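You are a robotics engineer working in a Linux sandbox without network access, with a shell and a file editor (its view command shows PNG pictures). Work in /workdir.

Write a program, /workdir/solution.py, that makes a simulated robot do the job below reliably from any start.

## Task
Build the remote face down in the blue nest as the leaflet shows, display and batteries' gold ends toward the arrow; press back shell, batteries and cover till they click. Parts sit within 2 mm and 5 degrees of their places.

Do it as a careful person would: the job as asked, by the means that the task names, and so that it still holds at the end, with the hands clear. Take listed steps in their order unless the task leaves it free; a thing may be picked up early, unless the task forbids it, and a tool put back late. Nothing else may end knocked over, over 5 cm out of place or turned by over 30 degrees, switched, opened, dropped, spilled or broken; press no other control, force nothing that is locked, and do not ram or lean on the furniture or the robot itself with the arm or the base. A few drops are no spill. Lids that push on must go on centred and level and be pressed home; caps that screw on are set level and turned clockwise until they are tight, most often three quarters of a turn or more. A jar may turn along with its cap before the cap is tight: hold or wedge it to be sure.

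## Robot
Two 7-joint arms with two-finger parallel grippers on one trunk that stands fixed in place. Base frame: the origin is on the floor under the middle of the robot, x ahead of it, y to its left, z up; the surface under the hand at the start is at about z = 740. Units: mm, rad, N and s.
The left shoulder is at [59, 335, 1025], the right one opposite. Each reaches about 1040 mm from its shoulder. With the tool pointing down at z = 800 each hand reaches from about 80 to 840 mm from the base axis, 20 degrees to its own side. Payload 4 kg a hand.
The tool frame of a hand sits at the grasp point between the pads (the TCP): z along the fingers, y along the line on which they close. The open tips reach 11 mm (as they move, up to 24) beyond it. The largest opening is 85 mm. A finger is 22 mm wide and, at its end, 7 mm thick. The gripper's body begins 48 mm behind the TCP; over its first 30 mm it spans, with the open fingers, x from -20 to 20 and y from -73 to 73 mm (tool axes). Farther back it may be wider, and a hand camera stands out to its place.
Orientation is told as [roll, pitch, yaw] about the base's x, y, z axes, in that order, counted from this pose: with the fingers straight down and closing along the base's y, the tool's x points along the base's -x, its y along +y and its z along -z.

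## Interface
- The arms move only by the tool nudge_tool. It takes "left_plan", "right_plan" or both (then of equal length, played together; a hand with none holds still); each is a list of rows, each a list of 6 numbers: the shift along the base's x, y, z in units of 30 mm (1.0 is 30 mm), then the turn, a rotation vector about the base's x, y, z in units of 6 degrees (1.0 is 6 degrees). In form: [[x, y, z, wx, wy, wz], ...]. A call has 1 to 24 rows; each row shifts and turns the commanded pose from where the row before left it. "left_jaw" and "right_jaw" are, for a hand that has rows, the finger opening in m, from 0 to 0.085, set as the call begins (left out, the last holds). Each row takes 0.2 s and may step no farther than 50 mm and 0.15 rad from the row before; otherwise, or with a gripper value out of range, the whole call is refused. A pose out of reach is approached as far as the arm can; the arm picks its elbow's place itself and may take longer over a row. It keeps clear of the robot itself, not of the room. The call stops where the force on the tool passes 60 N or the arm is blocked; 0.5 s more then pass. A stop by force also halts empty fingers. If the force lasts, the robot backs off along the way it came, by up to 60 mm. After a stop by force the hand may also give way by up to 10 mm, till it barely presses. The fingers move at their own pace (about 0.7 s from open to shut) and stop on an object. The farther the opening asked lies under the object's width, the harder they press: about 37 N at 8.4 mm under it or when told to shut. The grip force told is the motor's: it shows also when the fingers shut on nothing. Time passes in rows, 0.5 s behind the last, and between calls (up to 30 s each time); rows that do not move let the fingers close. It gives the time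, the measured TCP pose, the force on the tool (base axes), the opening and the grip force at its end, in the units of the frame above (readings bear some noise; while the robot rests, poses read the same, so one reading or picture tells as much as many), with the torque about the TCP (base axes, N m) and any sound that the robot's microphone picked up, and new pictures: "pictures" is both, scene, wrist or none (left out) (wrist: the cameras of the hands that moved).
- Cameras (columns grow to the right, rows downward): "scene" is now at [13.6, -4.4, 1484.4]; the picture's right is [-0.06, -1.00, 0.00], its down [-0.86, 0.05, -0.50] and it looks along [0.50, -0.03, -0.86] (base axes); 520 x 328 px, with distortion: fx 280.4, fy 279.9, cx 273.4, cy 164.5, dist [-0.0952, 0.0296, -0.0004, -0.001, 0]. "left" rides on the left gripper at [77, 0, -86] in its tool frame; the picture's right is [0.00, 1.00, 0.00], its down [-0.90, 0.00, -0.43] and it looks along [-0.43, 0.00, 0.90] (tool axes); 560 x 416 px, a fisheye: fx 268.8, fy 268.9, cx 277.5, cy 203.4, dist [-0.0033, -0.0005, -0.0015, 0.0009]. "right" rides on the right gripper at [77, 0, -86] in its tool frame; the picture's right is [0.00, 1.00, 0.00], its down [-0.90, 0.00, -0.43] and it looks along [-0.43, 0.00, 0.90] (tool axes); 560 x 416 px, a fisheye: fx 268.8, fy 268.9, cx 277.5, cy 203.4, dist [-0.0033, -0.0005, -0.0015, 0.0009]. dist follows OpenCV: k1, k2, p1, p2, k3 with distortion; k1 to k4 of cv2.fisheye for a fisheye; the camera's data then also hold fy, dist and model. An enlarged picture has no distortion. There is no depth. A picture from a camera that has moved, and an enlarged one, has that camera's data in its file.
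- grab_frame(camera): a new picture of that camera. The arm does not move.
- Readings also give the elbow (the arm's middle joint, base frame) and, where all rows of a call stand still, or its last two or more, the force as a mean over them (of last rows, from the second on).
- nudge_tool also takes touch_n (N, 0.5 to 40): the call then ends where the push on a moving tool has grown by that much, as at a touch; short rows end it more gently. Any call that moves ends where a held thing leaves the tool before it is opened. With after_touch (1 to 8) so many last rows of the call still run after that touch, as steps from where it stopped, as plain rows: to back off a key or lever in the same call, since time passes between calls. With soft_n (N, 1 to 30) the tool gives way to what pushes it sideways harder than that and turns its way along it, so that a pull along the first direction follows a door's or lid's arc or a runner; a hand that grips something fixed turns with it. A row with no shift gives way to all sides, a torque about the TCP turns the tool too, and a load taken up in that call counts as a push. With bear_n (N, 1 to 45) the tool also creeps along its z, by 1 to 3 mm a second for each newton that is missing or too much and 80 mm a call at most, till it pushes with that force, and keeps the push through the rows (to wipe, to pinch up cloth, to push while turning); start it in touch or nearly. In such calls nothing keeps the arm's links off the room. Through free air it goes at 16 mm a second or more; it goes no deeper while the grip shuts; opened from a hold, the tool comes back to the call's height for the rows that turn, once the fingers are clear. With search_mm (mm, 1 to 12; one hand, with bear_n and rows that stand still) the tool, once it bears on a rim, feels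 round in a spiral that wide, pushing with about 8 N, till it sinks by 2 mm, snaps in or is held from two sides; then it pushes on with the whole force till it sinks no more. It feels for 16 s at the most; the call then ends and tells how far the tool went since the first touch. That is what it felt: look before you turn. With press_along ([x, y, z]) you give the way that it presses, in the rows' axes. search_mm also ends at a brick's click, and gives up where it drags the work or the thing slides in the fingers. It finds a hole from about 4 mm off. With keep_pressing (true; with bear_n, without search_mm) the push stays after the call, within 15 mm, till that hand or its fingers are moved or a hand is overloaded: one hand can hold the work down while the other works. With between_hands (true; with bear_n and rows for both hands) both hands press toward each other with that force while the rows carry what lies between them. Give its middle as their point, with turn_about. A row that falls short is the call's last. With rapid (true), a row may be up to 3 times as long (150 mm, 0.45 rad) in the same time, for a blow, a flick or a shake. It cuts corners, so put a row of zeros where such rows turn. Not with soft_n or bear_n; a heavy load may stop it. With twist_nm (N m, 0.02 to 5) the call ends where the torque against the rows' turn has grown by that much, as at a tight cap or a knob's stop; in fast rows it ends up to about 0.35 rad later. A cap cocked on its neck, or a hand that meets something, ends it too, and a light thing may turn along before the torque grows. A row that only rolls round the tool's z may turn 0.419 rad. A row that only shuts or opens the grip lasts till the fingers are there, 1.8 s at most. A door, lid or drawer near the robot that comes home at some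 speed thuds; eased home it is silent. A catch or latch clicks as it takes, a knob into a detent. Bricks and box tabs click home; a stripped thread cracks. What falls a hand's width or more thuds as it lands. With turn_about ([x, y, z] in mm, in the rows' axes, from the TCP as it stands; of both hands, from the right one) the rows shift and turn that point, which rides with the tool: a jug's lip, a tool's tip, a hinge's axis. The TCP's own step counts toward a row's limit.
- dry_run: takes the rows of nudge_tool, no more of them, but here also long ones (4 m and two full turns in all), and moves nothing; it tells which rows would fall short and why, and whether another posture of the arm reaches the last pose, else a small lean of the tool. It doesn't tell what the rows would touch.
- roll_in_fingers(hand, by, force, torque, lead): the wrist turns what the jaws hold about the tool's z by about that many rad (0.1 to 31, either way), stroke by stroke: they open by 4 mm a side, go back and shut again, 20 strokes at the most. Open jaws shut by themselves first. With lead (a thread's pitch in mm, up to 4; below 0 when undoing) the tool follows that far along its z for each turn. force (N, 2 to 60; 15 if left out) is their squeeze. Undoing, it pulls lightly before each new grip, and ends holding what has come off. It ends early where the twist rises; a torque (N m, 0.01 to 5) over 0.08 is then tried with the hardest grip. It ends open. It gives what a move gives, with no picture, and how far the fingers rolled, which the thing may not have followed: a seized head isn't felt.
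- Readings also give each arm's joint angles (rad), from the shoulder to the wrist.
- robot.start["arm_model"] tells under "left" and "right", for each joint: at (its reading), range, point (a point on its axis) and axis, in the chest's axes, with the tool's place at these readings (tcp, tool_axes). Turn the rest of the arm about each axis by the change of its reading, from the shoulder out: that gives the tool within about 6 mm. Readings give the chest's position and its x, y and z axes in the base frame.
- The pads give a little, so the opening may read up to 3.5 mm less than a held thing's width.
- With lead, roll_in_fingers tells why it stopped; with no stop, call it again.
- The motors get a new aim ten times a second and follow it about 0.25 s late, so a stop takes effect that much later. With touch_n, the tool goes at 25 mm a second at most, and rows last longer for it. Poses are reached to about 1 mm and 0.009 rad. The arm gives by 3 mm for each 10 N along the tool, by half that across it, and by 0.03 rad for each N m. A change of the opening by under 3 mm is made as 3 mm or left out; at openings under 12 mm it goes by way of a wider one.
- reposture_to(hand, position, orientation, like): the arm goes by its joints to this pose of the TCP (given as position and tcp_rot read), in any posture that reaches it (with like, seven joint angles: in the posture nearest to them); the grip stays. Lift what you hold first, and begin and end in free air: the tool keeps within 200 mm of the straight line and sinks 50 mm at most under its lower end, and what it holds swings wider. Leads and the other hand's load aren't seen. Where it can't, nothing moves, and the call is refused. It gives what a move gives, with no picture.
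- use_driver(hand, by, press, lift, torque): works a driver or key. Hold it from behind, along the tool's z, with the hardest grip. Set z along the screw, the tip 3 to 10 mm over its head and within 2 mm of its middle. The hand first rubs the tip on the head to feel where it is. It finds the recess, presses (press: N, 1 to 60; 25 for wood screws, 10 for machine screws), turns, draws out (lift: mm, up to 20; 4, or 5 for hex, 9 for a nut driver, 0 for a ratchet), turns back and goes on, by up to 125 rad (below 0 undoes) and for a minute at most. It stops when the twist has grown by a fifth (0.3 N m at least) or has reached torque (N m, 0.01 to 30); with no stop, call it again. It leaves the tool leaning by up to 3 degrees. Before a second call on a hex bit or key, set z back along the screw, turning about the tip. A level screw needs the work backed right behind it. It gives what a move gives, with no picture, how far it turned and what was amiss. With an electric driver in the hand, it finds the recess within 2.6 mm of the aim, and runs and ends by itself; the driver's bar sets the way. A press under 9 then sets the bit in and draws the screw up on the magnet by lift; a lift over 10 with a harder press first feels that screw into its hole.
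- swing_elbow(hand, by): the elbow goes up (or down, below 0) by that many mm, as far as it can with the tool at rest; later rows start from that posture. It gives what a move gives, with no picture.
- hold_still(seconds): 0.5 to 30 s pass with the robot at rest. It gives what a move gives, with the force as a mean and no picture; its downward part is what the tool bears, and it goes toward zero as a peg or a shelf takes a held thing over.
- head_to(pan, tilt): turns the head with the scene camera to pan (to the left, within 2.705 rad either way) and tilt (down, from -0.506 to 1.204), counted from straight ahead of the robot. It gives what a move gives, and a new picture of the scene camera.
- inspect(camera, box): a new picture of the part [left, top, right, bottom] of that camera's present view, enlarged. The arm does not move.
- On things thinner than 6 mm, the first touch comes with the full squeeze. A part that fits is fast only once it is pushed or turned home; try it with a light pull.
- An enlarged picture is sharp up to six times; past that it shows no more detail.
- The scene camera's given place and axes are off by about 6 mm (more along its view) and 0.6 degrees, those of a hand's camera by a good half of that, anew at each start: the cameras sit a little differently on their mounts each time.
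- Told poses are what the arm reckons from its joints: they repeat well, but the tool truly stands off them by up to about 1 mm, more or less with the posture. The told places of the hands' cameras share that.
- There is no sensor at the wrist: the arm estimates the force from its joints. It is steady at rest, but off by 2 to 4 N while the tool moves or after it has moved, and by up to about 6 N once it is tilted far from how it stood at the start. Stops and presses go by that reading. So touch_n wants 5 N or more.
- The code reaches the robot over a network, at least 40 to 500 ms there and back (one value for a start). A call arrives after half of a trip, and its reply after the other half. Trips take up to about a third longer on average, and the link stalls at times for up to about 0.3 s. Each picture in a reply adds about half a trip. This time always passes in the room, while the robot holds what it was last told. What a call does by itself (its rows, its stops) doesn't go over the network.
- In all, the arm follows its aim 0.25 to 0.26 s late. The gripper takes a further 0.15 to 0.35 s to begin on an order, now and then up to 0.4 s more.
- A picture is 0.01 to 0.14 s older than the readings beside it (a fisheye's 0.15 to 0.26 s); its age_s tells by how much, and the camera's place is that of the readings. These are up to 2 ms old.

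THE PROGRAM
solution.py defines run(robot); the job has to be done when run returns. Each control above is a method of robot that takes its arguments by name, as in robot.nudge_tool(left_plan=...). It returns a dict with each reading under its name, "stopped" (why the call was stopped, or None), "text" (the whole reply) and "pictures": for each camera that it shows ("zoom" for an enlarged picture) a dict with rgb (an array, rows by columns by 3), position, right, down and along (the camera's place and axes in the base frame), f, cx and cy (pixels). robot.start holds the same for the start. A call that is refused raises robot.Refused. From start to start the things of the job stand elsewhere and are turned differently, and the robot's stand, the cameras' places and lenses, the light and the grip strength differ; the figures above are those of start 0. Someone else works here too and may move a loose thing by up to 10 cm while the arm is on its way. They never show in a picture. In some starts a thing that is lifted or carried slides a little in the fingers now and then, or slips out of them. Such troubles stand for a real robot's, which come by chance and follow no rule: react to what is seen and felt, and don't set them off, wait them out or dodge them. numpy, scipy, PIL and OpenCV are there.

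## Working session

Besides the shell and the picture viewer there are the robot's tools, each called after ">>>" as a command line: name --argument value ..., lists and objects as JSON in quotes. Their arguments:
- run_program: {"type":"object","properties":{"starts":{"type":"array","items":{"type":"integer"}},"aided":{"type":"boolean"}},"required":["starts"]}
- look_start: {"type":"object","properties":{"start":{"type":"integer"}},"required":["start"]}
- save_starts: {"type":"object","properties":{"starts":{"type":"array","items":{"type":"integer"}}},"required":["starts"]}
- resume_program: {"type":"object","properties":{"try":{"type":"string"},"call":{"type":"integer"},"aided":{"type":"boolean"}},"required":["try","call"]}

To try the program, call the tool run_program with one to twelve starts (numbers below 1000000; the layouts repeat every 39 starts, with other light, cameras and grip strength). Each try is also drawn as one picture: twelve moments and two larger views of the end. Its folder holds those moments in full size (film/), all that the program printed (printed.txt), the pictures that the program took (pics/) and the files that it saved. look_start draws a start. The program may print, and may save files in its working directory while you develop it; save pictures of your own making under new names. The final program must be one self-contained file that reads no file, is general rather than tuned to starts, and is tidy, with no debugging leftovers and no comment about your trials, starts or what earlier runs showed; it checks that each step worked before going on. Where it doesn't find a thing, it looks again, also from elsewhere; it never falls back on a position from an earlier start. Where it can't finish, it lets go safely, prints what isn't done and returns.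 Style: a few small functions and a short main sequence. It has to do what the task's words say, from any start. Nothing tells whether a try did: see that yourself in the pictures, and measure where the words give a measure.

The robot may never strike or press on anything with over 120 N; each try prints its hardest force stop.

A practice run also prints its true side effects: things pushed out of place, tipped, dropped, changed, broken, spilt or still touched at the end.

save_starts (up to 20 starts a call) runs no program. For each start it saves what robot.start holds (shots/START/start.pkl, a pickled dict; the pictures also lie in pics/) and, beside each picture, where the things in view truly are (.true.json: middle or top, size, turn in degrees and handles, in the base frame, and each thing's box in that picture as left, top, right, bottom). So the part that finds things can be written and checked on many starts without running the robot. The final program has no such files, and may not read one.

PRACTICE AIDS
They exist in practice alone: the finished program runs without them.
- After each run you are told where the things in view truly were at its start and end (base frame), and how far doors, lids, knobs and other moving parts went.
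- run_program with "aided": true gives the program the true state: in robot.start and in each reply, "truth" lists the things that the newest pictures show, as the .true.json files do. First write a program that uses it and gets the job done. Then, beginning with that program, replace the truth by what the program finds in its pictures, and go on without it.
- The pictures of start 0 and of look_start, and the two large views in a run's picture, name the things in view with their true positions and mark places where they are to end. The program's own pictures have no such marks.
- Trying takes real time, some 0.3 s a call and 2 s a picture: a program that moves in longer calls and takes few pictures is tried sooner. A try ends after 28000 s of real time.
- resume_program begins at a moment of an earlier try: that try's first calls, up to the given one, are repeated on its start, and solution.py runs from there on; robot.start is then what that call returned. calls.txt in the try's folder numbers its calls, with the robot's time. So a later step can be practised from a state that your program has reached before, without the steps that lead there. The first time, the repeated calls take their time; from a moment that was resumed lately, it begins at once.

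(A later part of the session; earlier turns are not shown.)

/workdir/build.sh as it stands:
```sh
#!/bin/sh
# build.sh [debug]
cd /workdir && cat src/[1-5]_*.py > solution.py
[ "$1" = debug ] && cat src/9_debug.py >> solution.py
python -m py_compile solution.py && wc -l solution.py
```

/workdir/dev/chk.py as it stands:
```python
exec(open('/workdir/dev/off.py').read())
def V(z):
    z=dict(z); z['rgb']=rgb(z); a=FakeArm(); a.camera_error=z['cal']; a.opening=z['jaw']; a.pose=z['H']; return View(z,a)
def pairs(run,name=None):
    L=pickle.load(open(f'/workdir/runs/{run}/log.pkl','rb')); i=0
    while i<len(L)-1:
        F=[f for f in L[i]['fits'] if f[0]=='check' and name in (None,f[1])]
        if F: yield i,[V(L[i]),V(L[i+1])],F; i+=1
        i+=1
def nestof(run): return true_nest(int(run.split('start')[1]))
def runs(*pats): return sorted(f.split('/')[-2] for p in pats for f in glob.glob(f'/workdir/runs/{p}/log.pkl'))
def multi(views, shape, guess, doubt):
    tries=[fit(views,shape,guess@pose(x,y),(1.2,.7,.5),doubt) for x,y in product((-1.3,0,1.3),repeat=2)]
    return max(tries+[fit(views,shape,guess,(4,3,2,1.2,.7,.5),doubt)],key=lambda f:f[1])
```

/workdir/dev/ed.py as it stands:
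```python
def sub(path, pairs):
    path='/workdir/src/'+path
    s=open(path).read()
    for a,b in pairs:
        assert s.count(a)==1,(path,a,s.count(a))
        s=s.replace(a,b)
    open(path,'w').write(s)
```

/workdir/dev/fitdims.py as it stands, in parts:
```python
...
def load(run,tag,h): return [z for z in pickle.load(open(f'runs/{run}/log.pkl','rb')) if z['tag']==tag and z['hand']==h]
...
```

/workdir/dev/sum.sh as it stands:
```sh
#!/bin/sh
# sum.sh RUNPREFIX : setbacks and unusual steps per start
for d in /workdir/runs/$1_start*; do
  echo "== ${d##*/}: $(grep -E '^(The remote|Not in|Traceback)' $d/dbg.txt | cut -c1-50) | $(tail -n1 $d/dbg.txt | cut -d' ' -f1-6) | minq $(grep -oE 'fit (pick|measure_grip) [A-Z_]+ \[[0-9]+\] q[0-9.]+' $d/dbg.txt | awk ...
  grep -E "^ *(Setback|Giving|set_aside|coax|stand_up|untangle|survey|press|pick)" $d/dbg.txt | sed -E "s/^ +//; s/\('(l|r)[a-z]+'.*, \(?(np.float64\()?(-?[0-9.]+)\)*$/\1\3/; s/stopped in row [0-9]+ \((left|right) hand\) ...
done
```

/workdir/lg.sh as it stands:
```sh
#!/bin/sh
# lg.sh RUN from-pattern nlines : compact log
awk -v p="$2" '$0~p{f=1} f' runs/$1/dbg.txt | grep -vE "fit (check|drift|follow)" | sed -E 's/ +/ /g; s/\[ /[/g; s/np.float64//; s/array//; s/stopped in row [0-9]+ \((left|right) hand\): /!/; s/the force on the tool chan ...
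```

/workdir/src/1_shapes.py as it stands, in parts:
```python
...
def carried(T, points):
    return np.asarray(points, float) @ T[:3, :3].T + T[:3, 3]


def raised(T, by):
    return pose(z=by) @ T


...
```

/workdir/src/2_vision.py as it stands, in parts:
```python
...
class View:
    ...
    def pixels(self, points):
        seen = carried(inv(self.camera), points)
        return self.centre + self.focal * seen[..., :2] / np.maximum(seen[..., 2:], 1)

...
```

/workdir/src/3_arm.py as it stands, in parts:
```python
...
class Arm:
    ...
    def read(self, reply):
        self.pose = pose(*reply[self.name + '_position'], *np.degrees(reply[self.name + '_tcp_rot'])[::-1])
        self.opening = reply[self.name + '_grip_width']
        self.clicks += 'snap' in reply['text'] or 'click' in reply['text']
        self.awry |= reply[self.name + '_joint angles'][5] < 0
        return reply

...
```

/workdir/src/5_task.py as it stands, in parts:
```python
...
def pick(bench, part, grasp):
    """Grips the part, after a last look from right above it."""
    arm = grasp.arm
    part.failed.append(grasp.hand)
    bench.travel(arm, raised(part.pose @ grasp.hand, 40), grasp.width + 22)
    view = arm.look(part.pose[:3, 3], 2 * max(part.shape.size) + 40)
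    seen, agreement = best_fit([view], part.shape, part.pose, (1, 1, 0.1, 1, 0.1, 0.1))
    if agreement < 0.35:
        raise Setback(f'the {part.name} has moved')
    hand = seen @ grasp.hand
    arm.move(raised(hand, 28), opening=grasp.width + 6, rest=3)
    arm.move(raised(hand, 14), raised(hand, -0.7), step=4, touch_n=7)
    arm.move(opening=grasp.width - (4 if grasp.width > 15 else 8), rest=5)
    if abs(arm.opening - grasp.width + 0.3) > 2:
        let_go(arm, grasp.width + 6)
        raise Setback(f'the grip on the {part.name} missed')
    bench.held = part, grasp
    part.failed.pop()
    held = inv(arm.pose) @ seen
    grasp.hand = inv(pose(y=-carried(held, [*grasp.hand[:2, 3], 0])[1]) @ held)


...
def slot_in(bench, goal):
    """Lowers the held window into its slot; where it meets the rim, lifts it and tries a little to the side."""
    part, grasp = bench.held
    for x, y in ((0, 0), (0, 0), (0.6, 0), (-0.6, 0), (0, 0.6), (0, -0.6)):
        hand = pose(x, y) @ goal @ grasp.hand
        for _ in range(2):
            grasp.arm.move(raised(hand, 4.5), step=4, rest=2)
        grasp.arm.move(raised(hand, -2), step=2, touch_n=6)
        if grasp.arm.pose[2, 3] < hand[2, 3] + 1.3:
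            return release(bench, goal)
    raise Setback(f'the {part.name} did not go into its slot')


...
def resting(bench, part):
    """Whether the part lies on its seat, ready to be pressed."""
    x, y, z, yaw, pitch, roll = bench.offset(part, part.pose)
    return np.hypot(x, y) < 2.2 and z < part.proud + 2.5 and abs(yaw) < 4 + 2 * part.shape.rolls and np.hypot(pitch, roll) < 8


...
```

```bash
cd /workdir; cp -r src dev/src_038; dev/sum.sh 038 600; grep -n "COVER \[" runs/038_start25/dbg.txt | cut -c1-100
```

```text
== 038_start10: The remote is built. | cpu 51 MB 430 pictures 89 | minq q0.39 measure_grip COVER
front:l0.2 display:l0.1 keypad:l-0.0 infrared:r1.3 circuit:l-0.2 back:l1.3 press(back) first:r0.2 press(first) second:r0.3 press(second) battery:r-0.1 press(battery) 

== 038_start12: The remote is built. | cpu 58 MB 424 pictures 94 | minq q0.60 measure_grip COVER
set_aside(keypad) keypad:l0.2 front:r-0.1 display:l0.1 keypad:l0.0 infrared:r0.2 circuit:l-0.0 back:r0.1 press(back) first:r0.2 press(first) second:r0.3 press(second) battery:r-0.2 press(battery) 

== 038_start25: The remote is built. | cpu 61 MB 432 pictures 95 | minq q0.69 measure_grip COVER
front:l-0.2 display:l0.6 keypad:l-0.0 stand_up(infrared) set_aside(infrared) infrared:r0.7 stand_up(infrared) infrared:l15.7 infrared:l0.5 circuit:l0.5 back:r-0.1 press(back) first:r0.2 press(first) second:r0.3 press(second) battery:r0.5 press(battery) 

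== 038_start4: The remote is built. | cpu 50 MB 430 pictures 92 | minq q0.63 measure_grip COVER
front:l-0.1 display:l0.1 keypad:l-0.3 infrared:r0.3 circuit:l-0.2 back:l0.2 press(back) first:r0.2 press(first) second:r0.3 press(second) set_aside(battery) battery:r0.1 battery:l0.0 press(battery) 

== 038_start5: The remote is built. | cpu 63 MB 431 pictures 102 | minq q0.52 measure_grip WINDOW
set_aside(keypad) keypad:r-0.1 front:l0.1 display:l1.8 keypad:r0.1 infrared:r0.1 <the infrared window did not go into its slot> set_aside(infrared) infrared:r0.4 circuit:l0.7 back:r0.0 press(back) first:r0.1 press(first) second:r0.2 second:r-0.0 <right !the held thing left the tool> press(second) battery:r-0.2 press(battery) 

== 038_start6: The remote is built. | cpu 55 MB 429 pictures 89 | minq q0.56 measure_grip COVER
front:l-0.1 display:l0.6 keypad:l0.1 infrared:r0.2 circuit:l-0.1 back:l0.2 press(back) first:r0.2 press(first) second:r0.3 press(second) battery:r-0.1 press(battery) 

== 038_start9: The remote is built. | cpu 51 MB 423 pictures 92 | minq q0.67 measure_grip COVER
front:l2.6 display:l0.5 <the grip on the display missed> display:l9.2 keypad:l-0.4 infrared:r0.2 circuit:l-0.0 back:r0.0 press(back) first:r0.3 press(first) second:r0.2 press(second) battery:r0.7 press(battery) 

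15:    battery cover COVER [-182.   -73.8   -9.6   37.1    2.     7.4]
244:      fit check COVER [86, 87] q1.00 [-182.5  -74.2  -11.9   37.6   -1.    -1.7] d [-0.5 -0.3 -2
245:      => battery cover COVER [-182.5  -74.2  -11.9   37.6   -1.    -1.7] 
247:      fit pick COVER [88] q0.83 [-183.1  -73.9  -11.8   37.7   -1.    -1.7] d [-0.3  0.5  0.   0
251:      fit measure_grip COVER [89] q0.81 [ -44.7   -1.    43.2 -179.6    1.3    0.2] d [-0.   0.8
252:      fit measure_grip COVER [89] q0.82 [ -44.7   -0.9   43.2 -179.9    1.4    1.6] d [-0.   0.7
254:      fit measure_grip COVER [90] q0.69 [ -45.4   -0.4   27.5 -179.1   -0.     0.2] d [-0.1 -0. 
255:      fit measure_grip COVER [90] q0.70 [ -44.8   -0.3   27.1 -179.2    1.1    0.4] d [-0.7 -0. 
260:      fit check COVER [91, 92] q0.91 [-45.3   0.5  16.4 179.5   0.5   0.3] d [-0.1 -0.8 -0.7 -0.
262:      => battery cover COVER [-45.3   0.   16.2 179.6   0.5   0.3] off [ 0.4 -0.4  1.  -0.7  0.5
266:      fit check COVER [93, 94] q0.86 [-45.    0.8  15.9 179.7   0.1  -0.2] d [-0.3 -0.8  1.7  0.
268:      => battery cover COVER [-44.8   0.2  15.7 179.9   0.1  -0.2] off [-0.1 -0.6  0.5 -0.5  0.1
```

```bash
cd /workdir && python - <<'EOF'
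exec(open('/workdir/dev/chk.py').read())
out=[]
for run,idx in (('038_start25',(86,88,93)),):
    L=pickle.load(open(f'runs/{run}/log.pkl','rb'))
    for i in idx:
        z=L[i]; v=V(z); T=[f for f in z['fits'] if f[1]=='COVER'][0][2]
        c=v.pixels(T[:3,3]); r=55*v.focal/carried(inv(v.camera),T[:3,3])[2]; w=420; k=w/2/r
        im=cv2.warpAffine(v.rgb,np.float32([[k,0,w/2-k*c[0]],[0,k,w/2-k*c[1]]]),(w,w),flags=cv2.INTER_CUBIC).astype(np.float32)
        m=np.median(im[170:250,170:250]); out.append(np.clip((cv2.GaussianBlur(im,(0,0),1.2)-m)*4+170,0,255).astype(np.uint8))
mos(out,'/tmp/m.png',3,420)
EOF
ls runs/007_start0/pics | head -30; ls /workdir /workdir/dev
```

```text
000_left.json
000_left.png
000_right.json
000_right.png
000_scene.json
000_scene.png
002_zoom.json
002_zoom.png
005_zoom.json
005_zoom.png
007_zoom.json
007_zoom.png
009_zoom.json
009_zoom.png
012_zoom.json
012_zoom.png
014_zoom.json
014_zoom.png
017_zoom.json
017_zoom.png
019_zoom.json
019_zoom.png
022_zoom.json
022_zoom.png
024_zoom.json
024_zoom.png
027_zoom.json
027_zoom.png
029_zoom.json
029_zoom.png
/workdir:
__pycache__
build.sh
crop.py
dev
lg.sh
mos.py
pics
refit.py
resid.py
runs
shots
show.py
solution.py
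src
start0
truth.py

/workdir/dev:
aid.py
arm0.py
cal.pkl
chk.py
ed.py
elb.py
exp_full.py
exp_ir.py
exp_lift.py
exp_pull.py
exp_survey.py
fitdims.py
geo.py
lib0.py
mv.py
off.py
overl.py
src_038
src_ctx4
src_ctx5
sum.sh
task_with_pull.py
```

View /tmp/m.png

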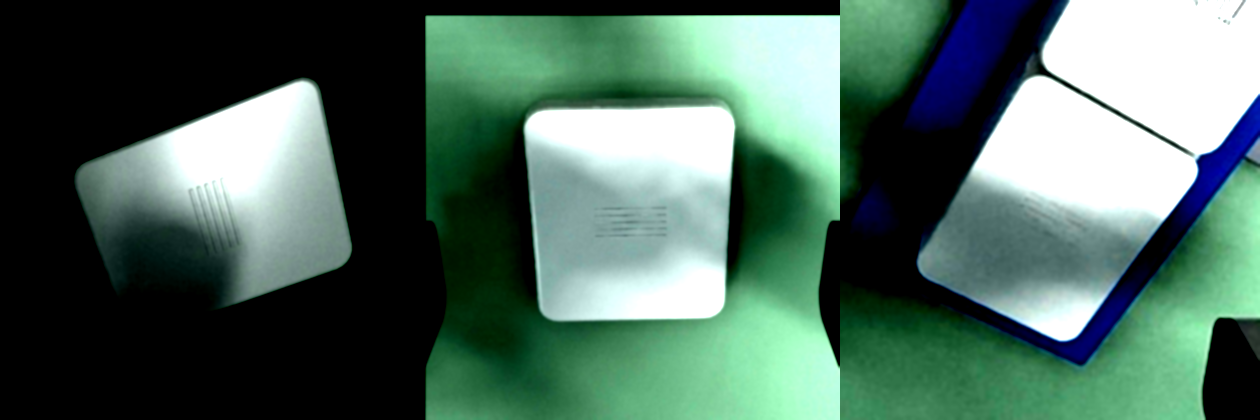

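```bash
cd /workdir && ./lg.sh 038_start5 "pick infrared" 32 130 | sed -n '1,32p'; echo; ./lg.sh 038_start5 "pick second" 14 130 | tail -9; echo; ./lg.sh 038_start9 "locate display" 14 130
```

```text
pick infrared window ('right', ([1.4, -0. , 29.5, 180. , 12. , 0. ]), 18, (0.1))
 fit pick WINDOW [46] q1.00 [23.7 -266.5 -8.2 -3.6 -0.2 0.3] d [-0. -0.2 -0. 0. 0. 0. ]
 mv r t317 [24.5 -267.1 20.4 176.3 12.2 0. ] miss [-0.5 -0.4 -0.2] F [-0.5, 0.6, 0.6] w 23.5 0.0 
 mv r t319 [24.9 -266.2 20.2 176.3 12.2 -0.4] miss F [-0.3, 0.4, -0.4] w 18.1 17.9 
insert 
 fit measure_grip WINDOW [47] q1.00 [74. 0.5 28.2 0.3 0. -0. ] d [1.3 0. -0.1 0. 0. 0. ]
 fit measure_grip WINDOW [47] q1.00 [73.9 0.5 28.1 0.4 0.9 -0. ] d [1.2 0. -0.2 0.2 0.9 0. ]
 fit measure_grip WINDOW [48] q0.90 [71.7 -0.1 13.1 0.3 0. -0. ] d [-0.1 -0. -0. 0. 0. 0. ]
 fit measure_grip WINDOW [48] q1.00 [71.6 -0.1 12.9 0.3 1. -0. ] d [-0.2 0. -0.2 -0. 0.9 -0. ]
 mv r t330 [72.4 0.4 32.2 179.7 12. -0.1] miss [0.1 0. 3.7] F [1.0, 0.9, 1.4] w 18.1 17.7 !touch
 mv r t333 [73. 0.7 32.2 -179.8 12.2 -0.1] miss [0.7 0.3 3.7] F [-1.0, 0.0, 5.2] w 18.1 17.5 
 mv r t337 [74. 0.7 32.1 -179.8 12.1 -0.1] miss [1.1 0.3 3.6] F [-1.7, 0.4, 4.0] w 18.1 17.6 
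 mv r t341 [72.4 0.7 32.2 179.7 12.3 -0.1] miss [0.7 0.3 3.7] F [-0.3, 1.1, 3.6] w 18.1 17.7 
 mv r t345 [73.1 0.9 32.1 179.7 12. -0.1] miss [0.8 -0.1 3.6] F [-1.2, 1.5, 1.1] w 18.1 17.3 !touch
 mv r t349 [72.5 0.1 32.2 -179.9 12. -0.1] miss [0.2 0.3 3.7] F [0.1, 1.6, 5.8] w 18.1 17.6 
Setback: the infrared window did not go into its slot
set_aside infrared window 
 mv r t352 [72.3 -0.3 39.9 -179.9 11.9 -0.1] miss [-0.1 -0.2 -2.4] F [2.7, 1.8, -0.2] w 18.1 17.1 
 mv r t358 [-255. 20.5 18.8 179.7 11.9 -0.3] miss [-0.2 -0.1 5.3] F [-0.3, 1.9, -0.3] w 18.1 17.4 !touch
 mv r t360 [-255. 20.8 19.7 -179.6 11.9 0.2] miss F [0.2, 1.5, -1.1] w 23.1 0.1 
locate infrared window 
 => infrared window WINDOW [-256.4 20.6 -11.2 0.5 1.1 0.8] 
pick infrared window ('right', ([1.4, 0. , 29.5, -0. , -12. , 0. ]), 18, (0.4))
 fit pick WINDOW [51] q0.88 [-255.6 21. -11.3 0.6 1.1 0.8] d [0.8 0.5 0. 0. -0. -0. ]
 mv r t378 [-253.2 21. 17.7 0.3 -10.9 1.2] miss [0.4 0.4 0.2] F [-1.0, 1.0, 0.6] w 23.5 0.1 
 mv r t380 [-253.1 21. 17.8 0.3 -10.9 1.2] miss F [-1.1, 0.8, 0.4] w 18.1 17.3 
insert 
 fit measure_grip WINDOW [52] q0.81 [72.8 0.7 27.6 0.2 0.3 -0.1] d [0.3 -0. -0. -0.1 -0. 0. ]
 fit measure_grip WINDOW [52] q0.89 [73. 0.7 27.4 0.8 -0.2 -0.1] d [0.6 0. -0.3 0.5 -0.5 -0. ]
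 fit measure_grip WINDOW [53] q0.52 [73.7 0.6 13.2 0.2 -0.3 -0.2] d [0.4 -0. -0. -0. -0. 0. ]
 fit measure_grip WINDOW [53] q0.61 [73.8 0.6 13. 0.1 -0.6 -0.2] d [0.5 0. -0.2 -0.1 -0.4 0. ]
 mv r t391 [74.5 1.3 31.3 0.2 -11.9 0.6] miss [-0.1 0.2 2.3] F [-1.5, 1.1, 3.2] w 18.1 17.5 

 fit measure_grip BATTERY [84] q0.80 [-44.4 -12.4 44.8 0. -0.1 -0.2] d [0.9 -0.1 0. -0. 0. 0. ]
 fit measure_grip BATTERY [84] q1.00 [-44.4 -12.4 45.6 -0.1 1.8 -0.2] d [0.9 -0.1 0.8 -0.1 2. -0. ]
 fit measure_grip BATTERY [85] q0.89 [-46.4 -12.1 29.4 -0.2 -0.1 -0.3] d [0.2 0.3 -0. -0.4 -0. -0. ]
 fit measure_grip BATTERY [85] q0.84 [-46.4 -11.9 29.5 -0.9 -0.2 -0.3] d [0.3 0.5 0.1 -1.1 -0.1 -0. ]
 mv r t583 [-65.1 -12.5 41.7 -178.9 1.9 -0.4] miss [0.6 0.3 6.1] F [-1.3, 1.6, 2.0] w 10.1 21.4 !touch
 mv r t586 [-66.4 -13.5 42.1 -178.5 1.9 -0.2] miss F [-0.7, 1.2, 0.6] w 15.1 0.1 
locate second battery 
 => second battery BATTERY [-46. -12.2 19.7 2. 8. 0. ] off [-0.2 -0.4 5.7 2. 8. 0. ]
pick second battery ('right', ([-0. , 0. , 21.5, 0. , 0. , 0. ]), 10.5, (-0.0))

locate display 
 => display DISPLAY [26.3 209.9 -1.6 1.7 -17.5 -0. ] 
pick display ('left', ([-14. , 0. , 23.2, 0. , 0. , -0. ]), 38, (0.5))
 fit pick DISPLAY [27] q1.00 [26. 210.3 -1.8 1.8 -17.5 -0.1] d [-0.3 0.4 -0. 0.1 0. -0. ]
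 mv l t188 [5.9 209.9 16.4 1.6 -17.9 0. ] miss [0.2 0.1 1. ] F [2.4, 0.2, 2.5] w 44.5 0.2 
 mv l t190 [5.7 209.5 19.8 1.7 -17.7 0. ] miss F [-2.0, 0.0, 7.1] w 30.4 0.7 
 mv l t193 [6.1 209.7 19.9 1.7 -17.7 0. ] miss F [0.8, 0.8, -0.9] w 44.0 0.1 
 mv l t194 [6.2 209.5 30.7 1.7 -17.7 0. ] miss [0.3 -0.1 -4.1] F [0.8, 1.1, -1.0] w 44.0 0.1 
Setback: the grip on the display missed
locate display 
 => display DISPLAY [27.5 210.3 -2.6 1.5 -17.8 0.1] 
pick display ('left', ([-13.7, 0. , 24.2, 180. , 0. , 0. ]), 38, (9.2))
 fit pick DISPLAY [30] q0.93 [27.2 209.7 -2.7 1.4 -17.8 0.2] d [-0.4 -0.7 0. -0.1 -0. -0. ]
 mv l t213 [7.5 209.1 16.3 -178.7 17.5 0. ] miss [0.7 0.1 0.8] F [1.7, -0.1, 3.2] w 44.5 0.6 
```

```bash
cd /workdir && python - <<'EOF'
exec(open('dev/ed.py').read())
sub('5_task.py',[
("""    for x, y in ((0, 0), (0, 0), (0.6, 0), (-0.6, 0), (0, 0.6), (0, -0.6)):
""","""    for x, y in [(0, 0)] + sorted(product((0, 0.6, -0.6, 1.2, -1.2), (0, 0.7, -0.7)), key=norm):
"""),
("np.hypot(pitch, roll) < 8","np.hypot(pitch, roll) < 12"),
("raised(hand, -0.7), step=4","raised(hand, -0.7 * min(3, len(part.failed))), step=4"),
])
EOF
./build.sh debug
```

```text
1409 solution.py
```

>>> run_program --starts '[13,15,17,18,19,20,21]'

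```text
start 13: the program ran to its end; ended at 560 s after 300 calls; force stops 0; side effects: none; picture: runs/039_start13/film.png
truly, at the start (base frame, mm): front shell middle [711.0, 171.0, 756.0], turned 116.0 degrees; rubber keypad middle [579.0, 188.0, 747.0], turned -5.0 degrees; display middle [722.0, 272.0, 754.0], turned -99.0 degrees; circuit board middle [547.0, 315.0, 749.0], turned -84.0 degrees; infrared window middle [626.0, -193.0, 749.0], turned -105.0 degrees; back shell middle [531.0, -3.0, 751.0], turned -130.0 degrees; small battery middle [627.0, -156.0, 757.0], turned -90.0 degrees; small battery middle [627.0, -231.0, 757.0], turned -90.0 degrees; battery cover middle [678.0, -368.0, 743.0], turned -127.0 degrees
truly, at the end (base frame, mm): front shell middle [675.0, 60.0, 756.0], turned -90.0 degrees; rubber keypad middle [662.0, 60.0, 754.0], turned -90.0 degrees; display middle [720.0, 61.0, 755.0], turned -90.0 degrees; circuit board middle [674.0, 61.0, 763.0], turned -90.0 degrees; infrared window middle [747.0, 61.0, 759.0], turned -90.0 degrees; back shell middle [675.0, 60.0, 765.0], turned -90.0 degrees; small battery middle [629.0, 48.0, 766.0], turned -91.0 degrees; small battery middle [629.0, 72.0, 766.0], turned -91.0 degrees; battery cover middle [630.0, 60.0, 770.0], turned 90.0 degrees
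The remote is built.

start 15: the program ran to its end; ended at 684 s after 319 calls; force stops 0; side effects: none; picture: runs/039_start15/film.png
truly, at the start (base frame, mm): front shell middle [732.0, 289.0, 758.0], turned -151.0 degrees; rubber keypad middle [634.0, 125.0, 755.0], turned 96.0 degrees; display middle [732.0, 230.0, 754.0], turned -83.0 degrees; circuit board middle [488.0, 233.0, 746.0], turned 137.0 degrees; infrared window middle [699.0, -263.0, 749.0], turned -123.0 degrees; back shell middle [500.0, 45.0, 749.0], turned -80.0 degrees; small battery middle [627.0, -206.0, 757.0], turned -90.0 degrees; small battery middle [627.0, -281.0, 757.0], turned -90.0 degrees; battery cover middle [506.0, -211.0, 743.0], turned -129.0 degrees
truly, at the end (base frame, mm): front shell middle [675.0, 11.0, 756.0], turned -90.0 degrees; rubber keypad middle [662.0, 11.0, 754.0], turned -90.0 degrees; display middle [721.0, 10.0, 755.0], turned -90.0 degrees; circuit board middle [675.0, 11.0, 763.0], turned -90.0 degrees; infrared window middle [748.0, 10.0, 759.0], turned -90.0 degrees; back shell middle [675.0, 11.0, 765.0], turned -90.0 degrees; small battery middle [629.0, -2.0, 766.0], turned -91.0 degrees; small battery middle [629.0, 23.0, 766.0], turned -89.0 degrees; battery cover middle [630.0, 10.0, 770.0], turned -90.0 degrees
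The remote is built.

start 17: the program ran to its end; ended at 717 s after 341 calls; force stops 0; side effects: none; picture: runs/039_start17/film.png
truly, at the start (base frame, mm): front shell middle [722.0, 91.0, 750.0], turned -174.0 degrees; rubber keypad middle [644.0, -24.0, 755.0], turned -177.0 degrees; display middle [678.0, 200.0, 750.0], turned -86.0 degrees; circuit board middle [542.0, 151.0, 757.0], turned -30.0 degrees; infrared window middle [652.0, -319.0, 749.0], turned -108.0 degrees; back shell middle [430.0, -330.0, 749.0], turned -176.0 degrees; small battery middle [577.0, -256.0, 757.0], turned -90.0 degrees; small battery middle [577.0, -331.0, 757.0], turned -90.0 degrees; battery cover middle [735.0, -357.0, 745.0], turned -19.0 degrees
truly, at the end (base frame, mm): front shell middle [625.0, -39.0, 756.0], turned -90.0 degrees; rubber keypad middle [612.0, -39.0, 754.0], turned -90.0 degrees; display middle [671.0, -39.0, 755.0], turned -90.0 degrees; circuit board middle [624.0, -39.0, 763.0], turned -90.0 degrees; infrared window middle [698.0, -39.0, 759.0], turned -90.0 degrees; back shell middle [625.0, -39.0, 765.0], turned -90.0 degrees; small battery middle [579.0, -51.0, 766.0], turned -91.0 degrees; small battery middle [579.0, -27.0, 766.0], turned -91.0 degrees; battery cover middle [580.0, -40.0, 770.0], turned -89.0 degrees
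The remote is built.

start 18: the program ran to its end; ended at 647 s after 322 calls; force stops 0; side effects: none; picture: runs/039_start18/film.png
truly, at the start (base frame, mm): front shell middle [567.0, 179.0, 751.0], turned 140.0 degrees; rubber keypad middle [751.0, 289.0, 753.0], turned 132.0 degrees; display middle [718.0, 322.0, 754.0], turned -91.0 degrees; circuit board middle [640.0, 505.0, 746.0], turned 135.0 degrees; infrared window middle [692.0, -159.0, 749.0], turned -102.0 degrees; back shell middle [647.0, -285.0, 751.0], turned 161.0 degrees; small battery middle [627.0, -106.0, 757.0], turned -90.0 degrees; small battery middle [627.0, -181.0, 757.0], turned -90.0 degrees; battery cover middle [583.0, 15.0, 746.0], turned -176.0 degrees
truly, at the end (base frame, mm): front shell middle [675.0, 110.0, 756.0], turned -90.0 degrees; rubber keypad middle [662.0, 110.0, 754.0], turned -90.0 degrees; display middle [720.0, 110.0, 755.0], turned -90.0 degrees; circuit board middle [674.0, 110.0, 763.0], turned -90.0 degrees; infrared window middle [748.0, 110.0, 759.0], turned -91.0 degrees; back shell middle [675.0, 110.0, 765.0], turned -90.0 degrees; small battery middle [629.0, 98.0, 766.0], turned -91.0 degrees; small battery middle [629.0, 122.0, 766.0], turned -91.0 degrees; battery cover middle [630.0, 110.0, 770.0], turned 89.0 degrees
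The remote is built.

start 19: the program ran to its end; ended at 550 s after 308 calls; force stops 0; side effects: none; picture: runs/039_start19/film.png
truly, at the start (base frame, mm): front shell middle [705.0, 91.0, 756.0], turned -15.0 degrees; rubber keypad middle [520.0, 357.0, 743.0], turned -5.0 degrees; display middle [725.0, 225.0, 754.0], turned -90.0 degrees; circuit board middle [742.0, 316.0, 756.0], turned -134.0 degrees; infrared window middle [698.0, -265.0, 749.0], turned -85.0 degrees; back shell middle [487.0, 36.0, 749.0], turned 0.0 degrees; small battery middle [627.0, -206.0, 757.0], turned -90.0 degrees; small battery middle [627.0, -281.0, 757.0], turned -90.0 degrees; battery cover middle [725.0, -109.0, 747.0], turned -118.0 degrees
truly, at the end (base frame, mm): front shell middle [675.0, 10.0, 756.0], turned -90.0 degrees; rubber keypad middle [662.0, 11.0, 754.0], turned -90.0 degrees; display middle [721.0, 11.0, 755.0], turned -90.0 degrees; circuit board middle [675.0, 11.0, 763.0], turned -90.0 degrees; infrared window middle [748.0, 10.0, 759.0], turned -90.0 degrees; back shell middle [675.0, 10.0, 765.0], turned -90.0 degrees; small battery middle [629.0, -2.0, 766.0], turned -91.0 degrees; small battery middle [629.0, 22.0, 766.0], turned -91.0 degrees; battery cover middle [630.0, 10.0, 770.0], turned -90.0 degrees
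The remote is built.

start 20: the program ran to its end; ended at 657 s after 318 calls; force stops 0; side effects: none; picture: runs/039_start20/film.png
truly, at the start (base frame, mm): front shell middle [727.0, 156.0, 753.0], turned 104.0 degrees; rubber keypad middle [597.0, 203.0, 743.0], turned -169.0 degrees; display middle [775.0, 275.0, 754.0], turned -90.0 degrees; circuit board middle [682.0, 377.0, 757.0], turned 48.0 degrees; infrared window middle [683.0, -101.0, 749.0], turned -70.0 degrees; back shell middle [605.0, -15.0, 751.0], turned 72.0 degrees; small battery middle [677.0, -156.0, 757.0], turned -90.0 degrees; small battery middle [677.0, -231.0, 757.0], turned -90.0 degrees; battery cover middle [600.0, -239.0, 745.0], turned -53.0 degrees
truly, at the end (base frame, mm): front shell middle [725.0, 60.0, 756.0], turned -90.0 degrees; rubber keypad middle [712.0, 60.0, 754.0], turned -90.0 degrees; display middle [770.0, 60.0, 755.0], turned -90.0 degrees; circuit board middle [724.0, 60.0, 763.0], turned -90.0 degrees; infrared window middle [797.0, 60.0, 759.0], turned -90.0 degrees; back shell middle [725.0, 60.0, 765.0], turned -90.0 degrees; small battery middle [679.0, 72.0, 766.0], turned -90.0 degrees; small battery middle [679.0, 48.0, 766.0], turned -90.0 degrees; battery cover middle [680.0, 60.0, 770.0], turned 90.0 degrees
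The remote is built.

start 21: the program ran to its end; ended at 594 s after 315 calls; force stops 0; side effects: none; picture: runs/039_start21/film.png
truly, at the start (base frame, mm): front shell middle [625.0, 195.0, 756.0], turned -90.0 degrees; rubber keypad middle [729.0, 349.0, 746.0], turned 105.0 degrees; display middle [679.0, 274.0, 754.0], turned -84.0 degrees; circuit board middle [590.0, 125.0, 754.0], turned 97.0 degrees; infrared window middle [620.0, -236.0, 749.0], turned -81.0 degrees; back shell middle [409.0, 4.0, 749.0], turned 75.0 degrees; small battery middle [577.0, -156.0, 757.0], turned -90.0 degrees; small battery middle [577.0, -231.0, 757.0], turned -90.0 degrees; battery cover middle [482.0, -271.0, 743.0], turned -168.0 degrees; leaflet middle [859.0, 17.0, 873.0], turned -83.0 degrees
truly, at the end (base frame, mm): front shell middle [625.0, 61.0, 756.0], turned -90.0 degrees; rubber keypad middle [612.0, 60.0, 754.0], turned -90.0 degrees; display middle [671.0, 61.0, 755.0], turned -89.0 degrees; circuit board middle [624.0, 61.0, 763.0], turned -90.0 degrees; infrared window middle [698.0, 61.0, 759.0], turned 90.0 degrees; back shell middle [625.0, 61.0, 765.0], turned -90.0 degrees; small battery middle [579.0, 49.0, 766.0], turned -89.0 degrees; small battery middle [579.0, 73.0, 766.0], turned -89.0 degrees; battery cover middle [580.0, 60.0, 770.0], turned 90.0 degrees
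The remote is built.
```

```bash
cd /workdir && ls && wc -l src/*.py && dev/sum.sh 039 160 | head -150
```

```text
__pycache__
build.sh
crop.py
dev
lg.sh
mos.py
pics
refit.py
resid.py
runs
shots
show.py
solution.py
src
start0
truth.py
  240 src/1_shapes.py
  270 src/2_vision.py
  140 src/3_arm.py
  297 src/4_bench.py
  368 src/5_task.py
   94 src/9_debug.py
 1409 total
== 039_start13: The remote is built. | cpu 34 MB 430 pictures 92 | minq q0.00 pick COVER
front:l-0.2 display:l0.1 keypad:l0.4 infrared:l1.2 circuit:l-0.2 back:l0.2 press(back) first:r0.2 press(first) second:r0.3 press(second) battery:r-0.4 <the batt

== 039_start15: The remote is built. | cpu 34 MB 434 pictures 96 | minq q0.72 measure_grip BATTERY
untangle(front) set_aside(front) front:l-0.3 front:l2.3 display:l0.6 keypad:l-0.1 infrared:r0.2 circuit:l-0.1 back:l0.1 press(back) first:r0.2 press(first) seco

== 039_start17: The remote is built. | cpu 37 MB 434 pictures 100 | minq q0.66 measure_grip COVER
set_aside(keypad) keypad:r0.2 set_aside(front) front:l10.5 front:l-0.2 set_aside(display) display:l0.1 display:l2.2 keypad:r0.0 infrared:r-0.3 circuit:l0.1 back

== 039_start18: The remote is built. | cpu 31 MB 430 pictures 94 | minq q0.48 measure_grip BATTERY
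front:l0.1 set_aside(keypad) keypad:l1.3 display:l0.0 keypad:l-0.0 infrared:l1.8 circuit:l-0.4 back:r0.3 press(back) first:r0.6 press(first) second:r0.4 press(s

== 039_start19: The remote is built. | cpu 34 MB 417 pictures 94 | minq q0.71 measure_grip BOARD
front:l-0.1 display:l0.6 keypad:l-0.4 infrared:r0.2 circuit:l0.2 circuit:l0.4 back:l0.1 press(back) first:r0.2 press(first) second:r0.3 press(second) battery:r0

== 039_start20: The remote is built. | cpu 36 MB 425 pictures 92 | minq q0.61 measure_grip COVER
set_aside(front) front:l0.9 front:l3.7 display:l0.6 keypad:l-0.2 infrared:l1.8 circuit:l0.1 back:l0.2 press(back) first:r0.8 press(first) second:r0.5 press(seco

== 039_start21: The remote is built. | cpu 34 MB 424 pictures 94 | minq q0.67 measure_grip COVER
set_aside(circuit) circuit:l0.0 front:l-0.2 display:l0.1 keypad:l-0.0 infrared:r0.2 circuit:l0.0 back:l0.1 press(back) first:r0.2 press(first) second:r0.3 press
```

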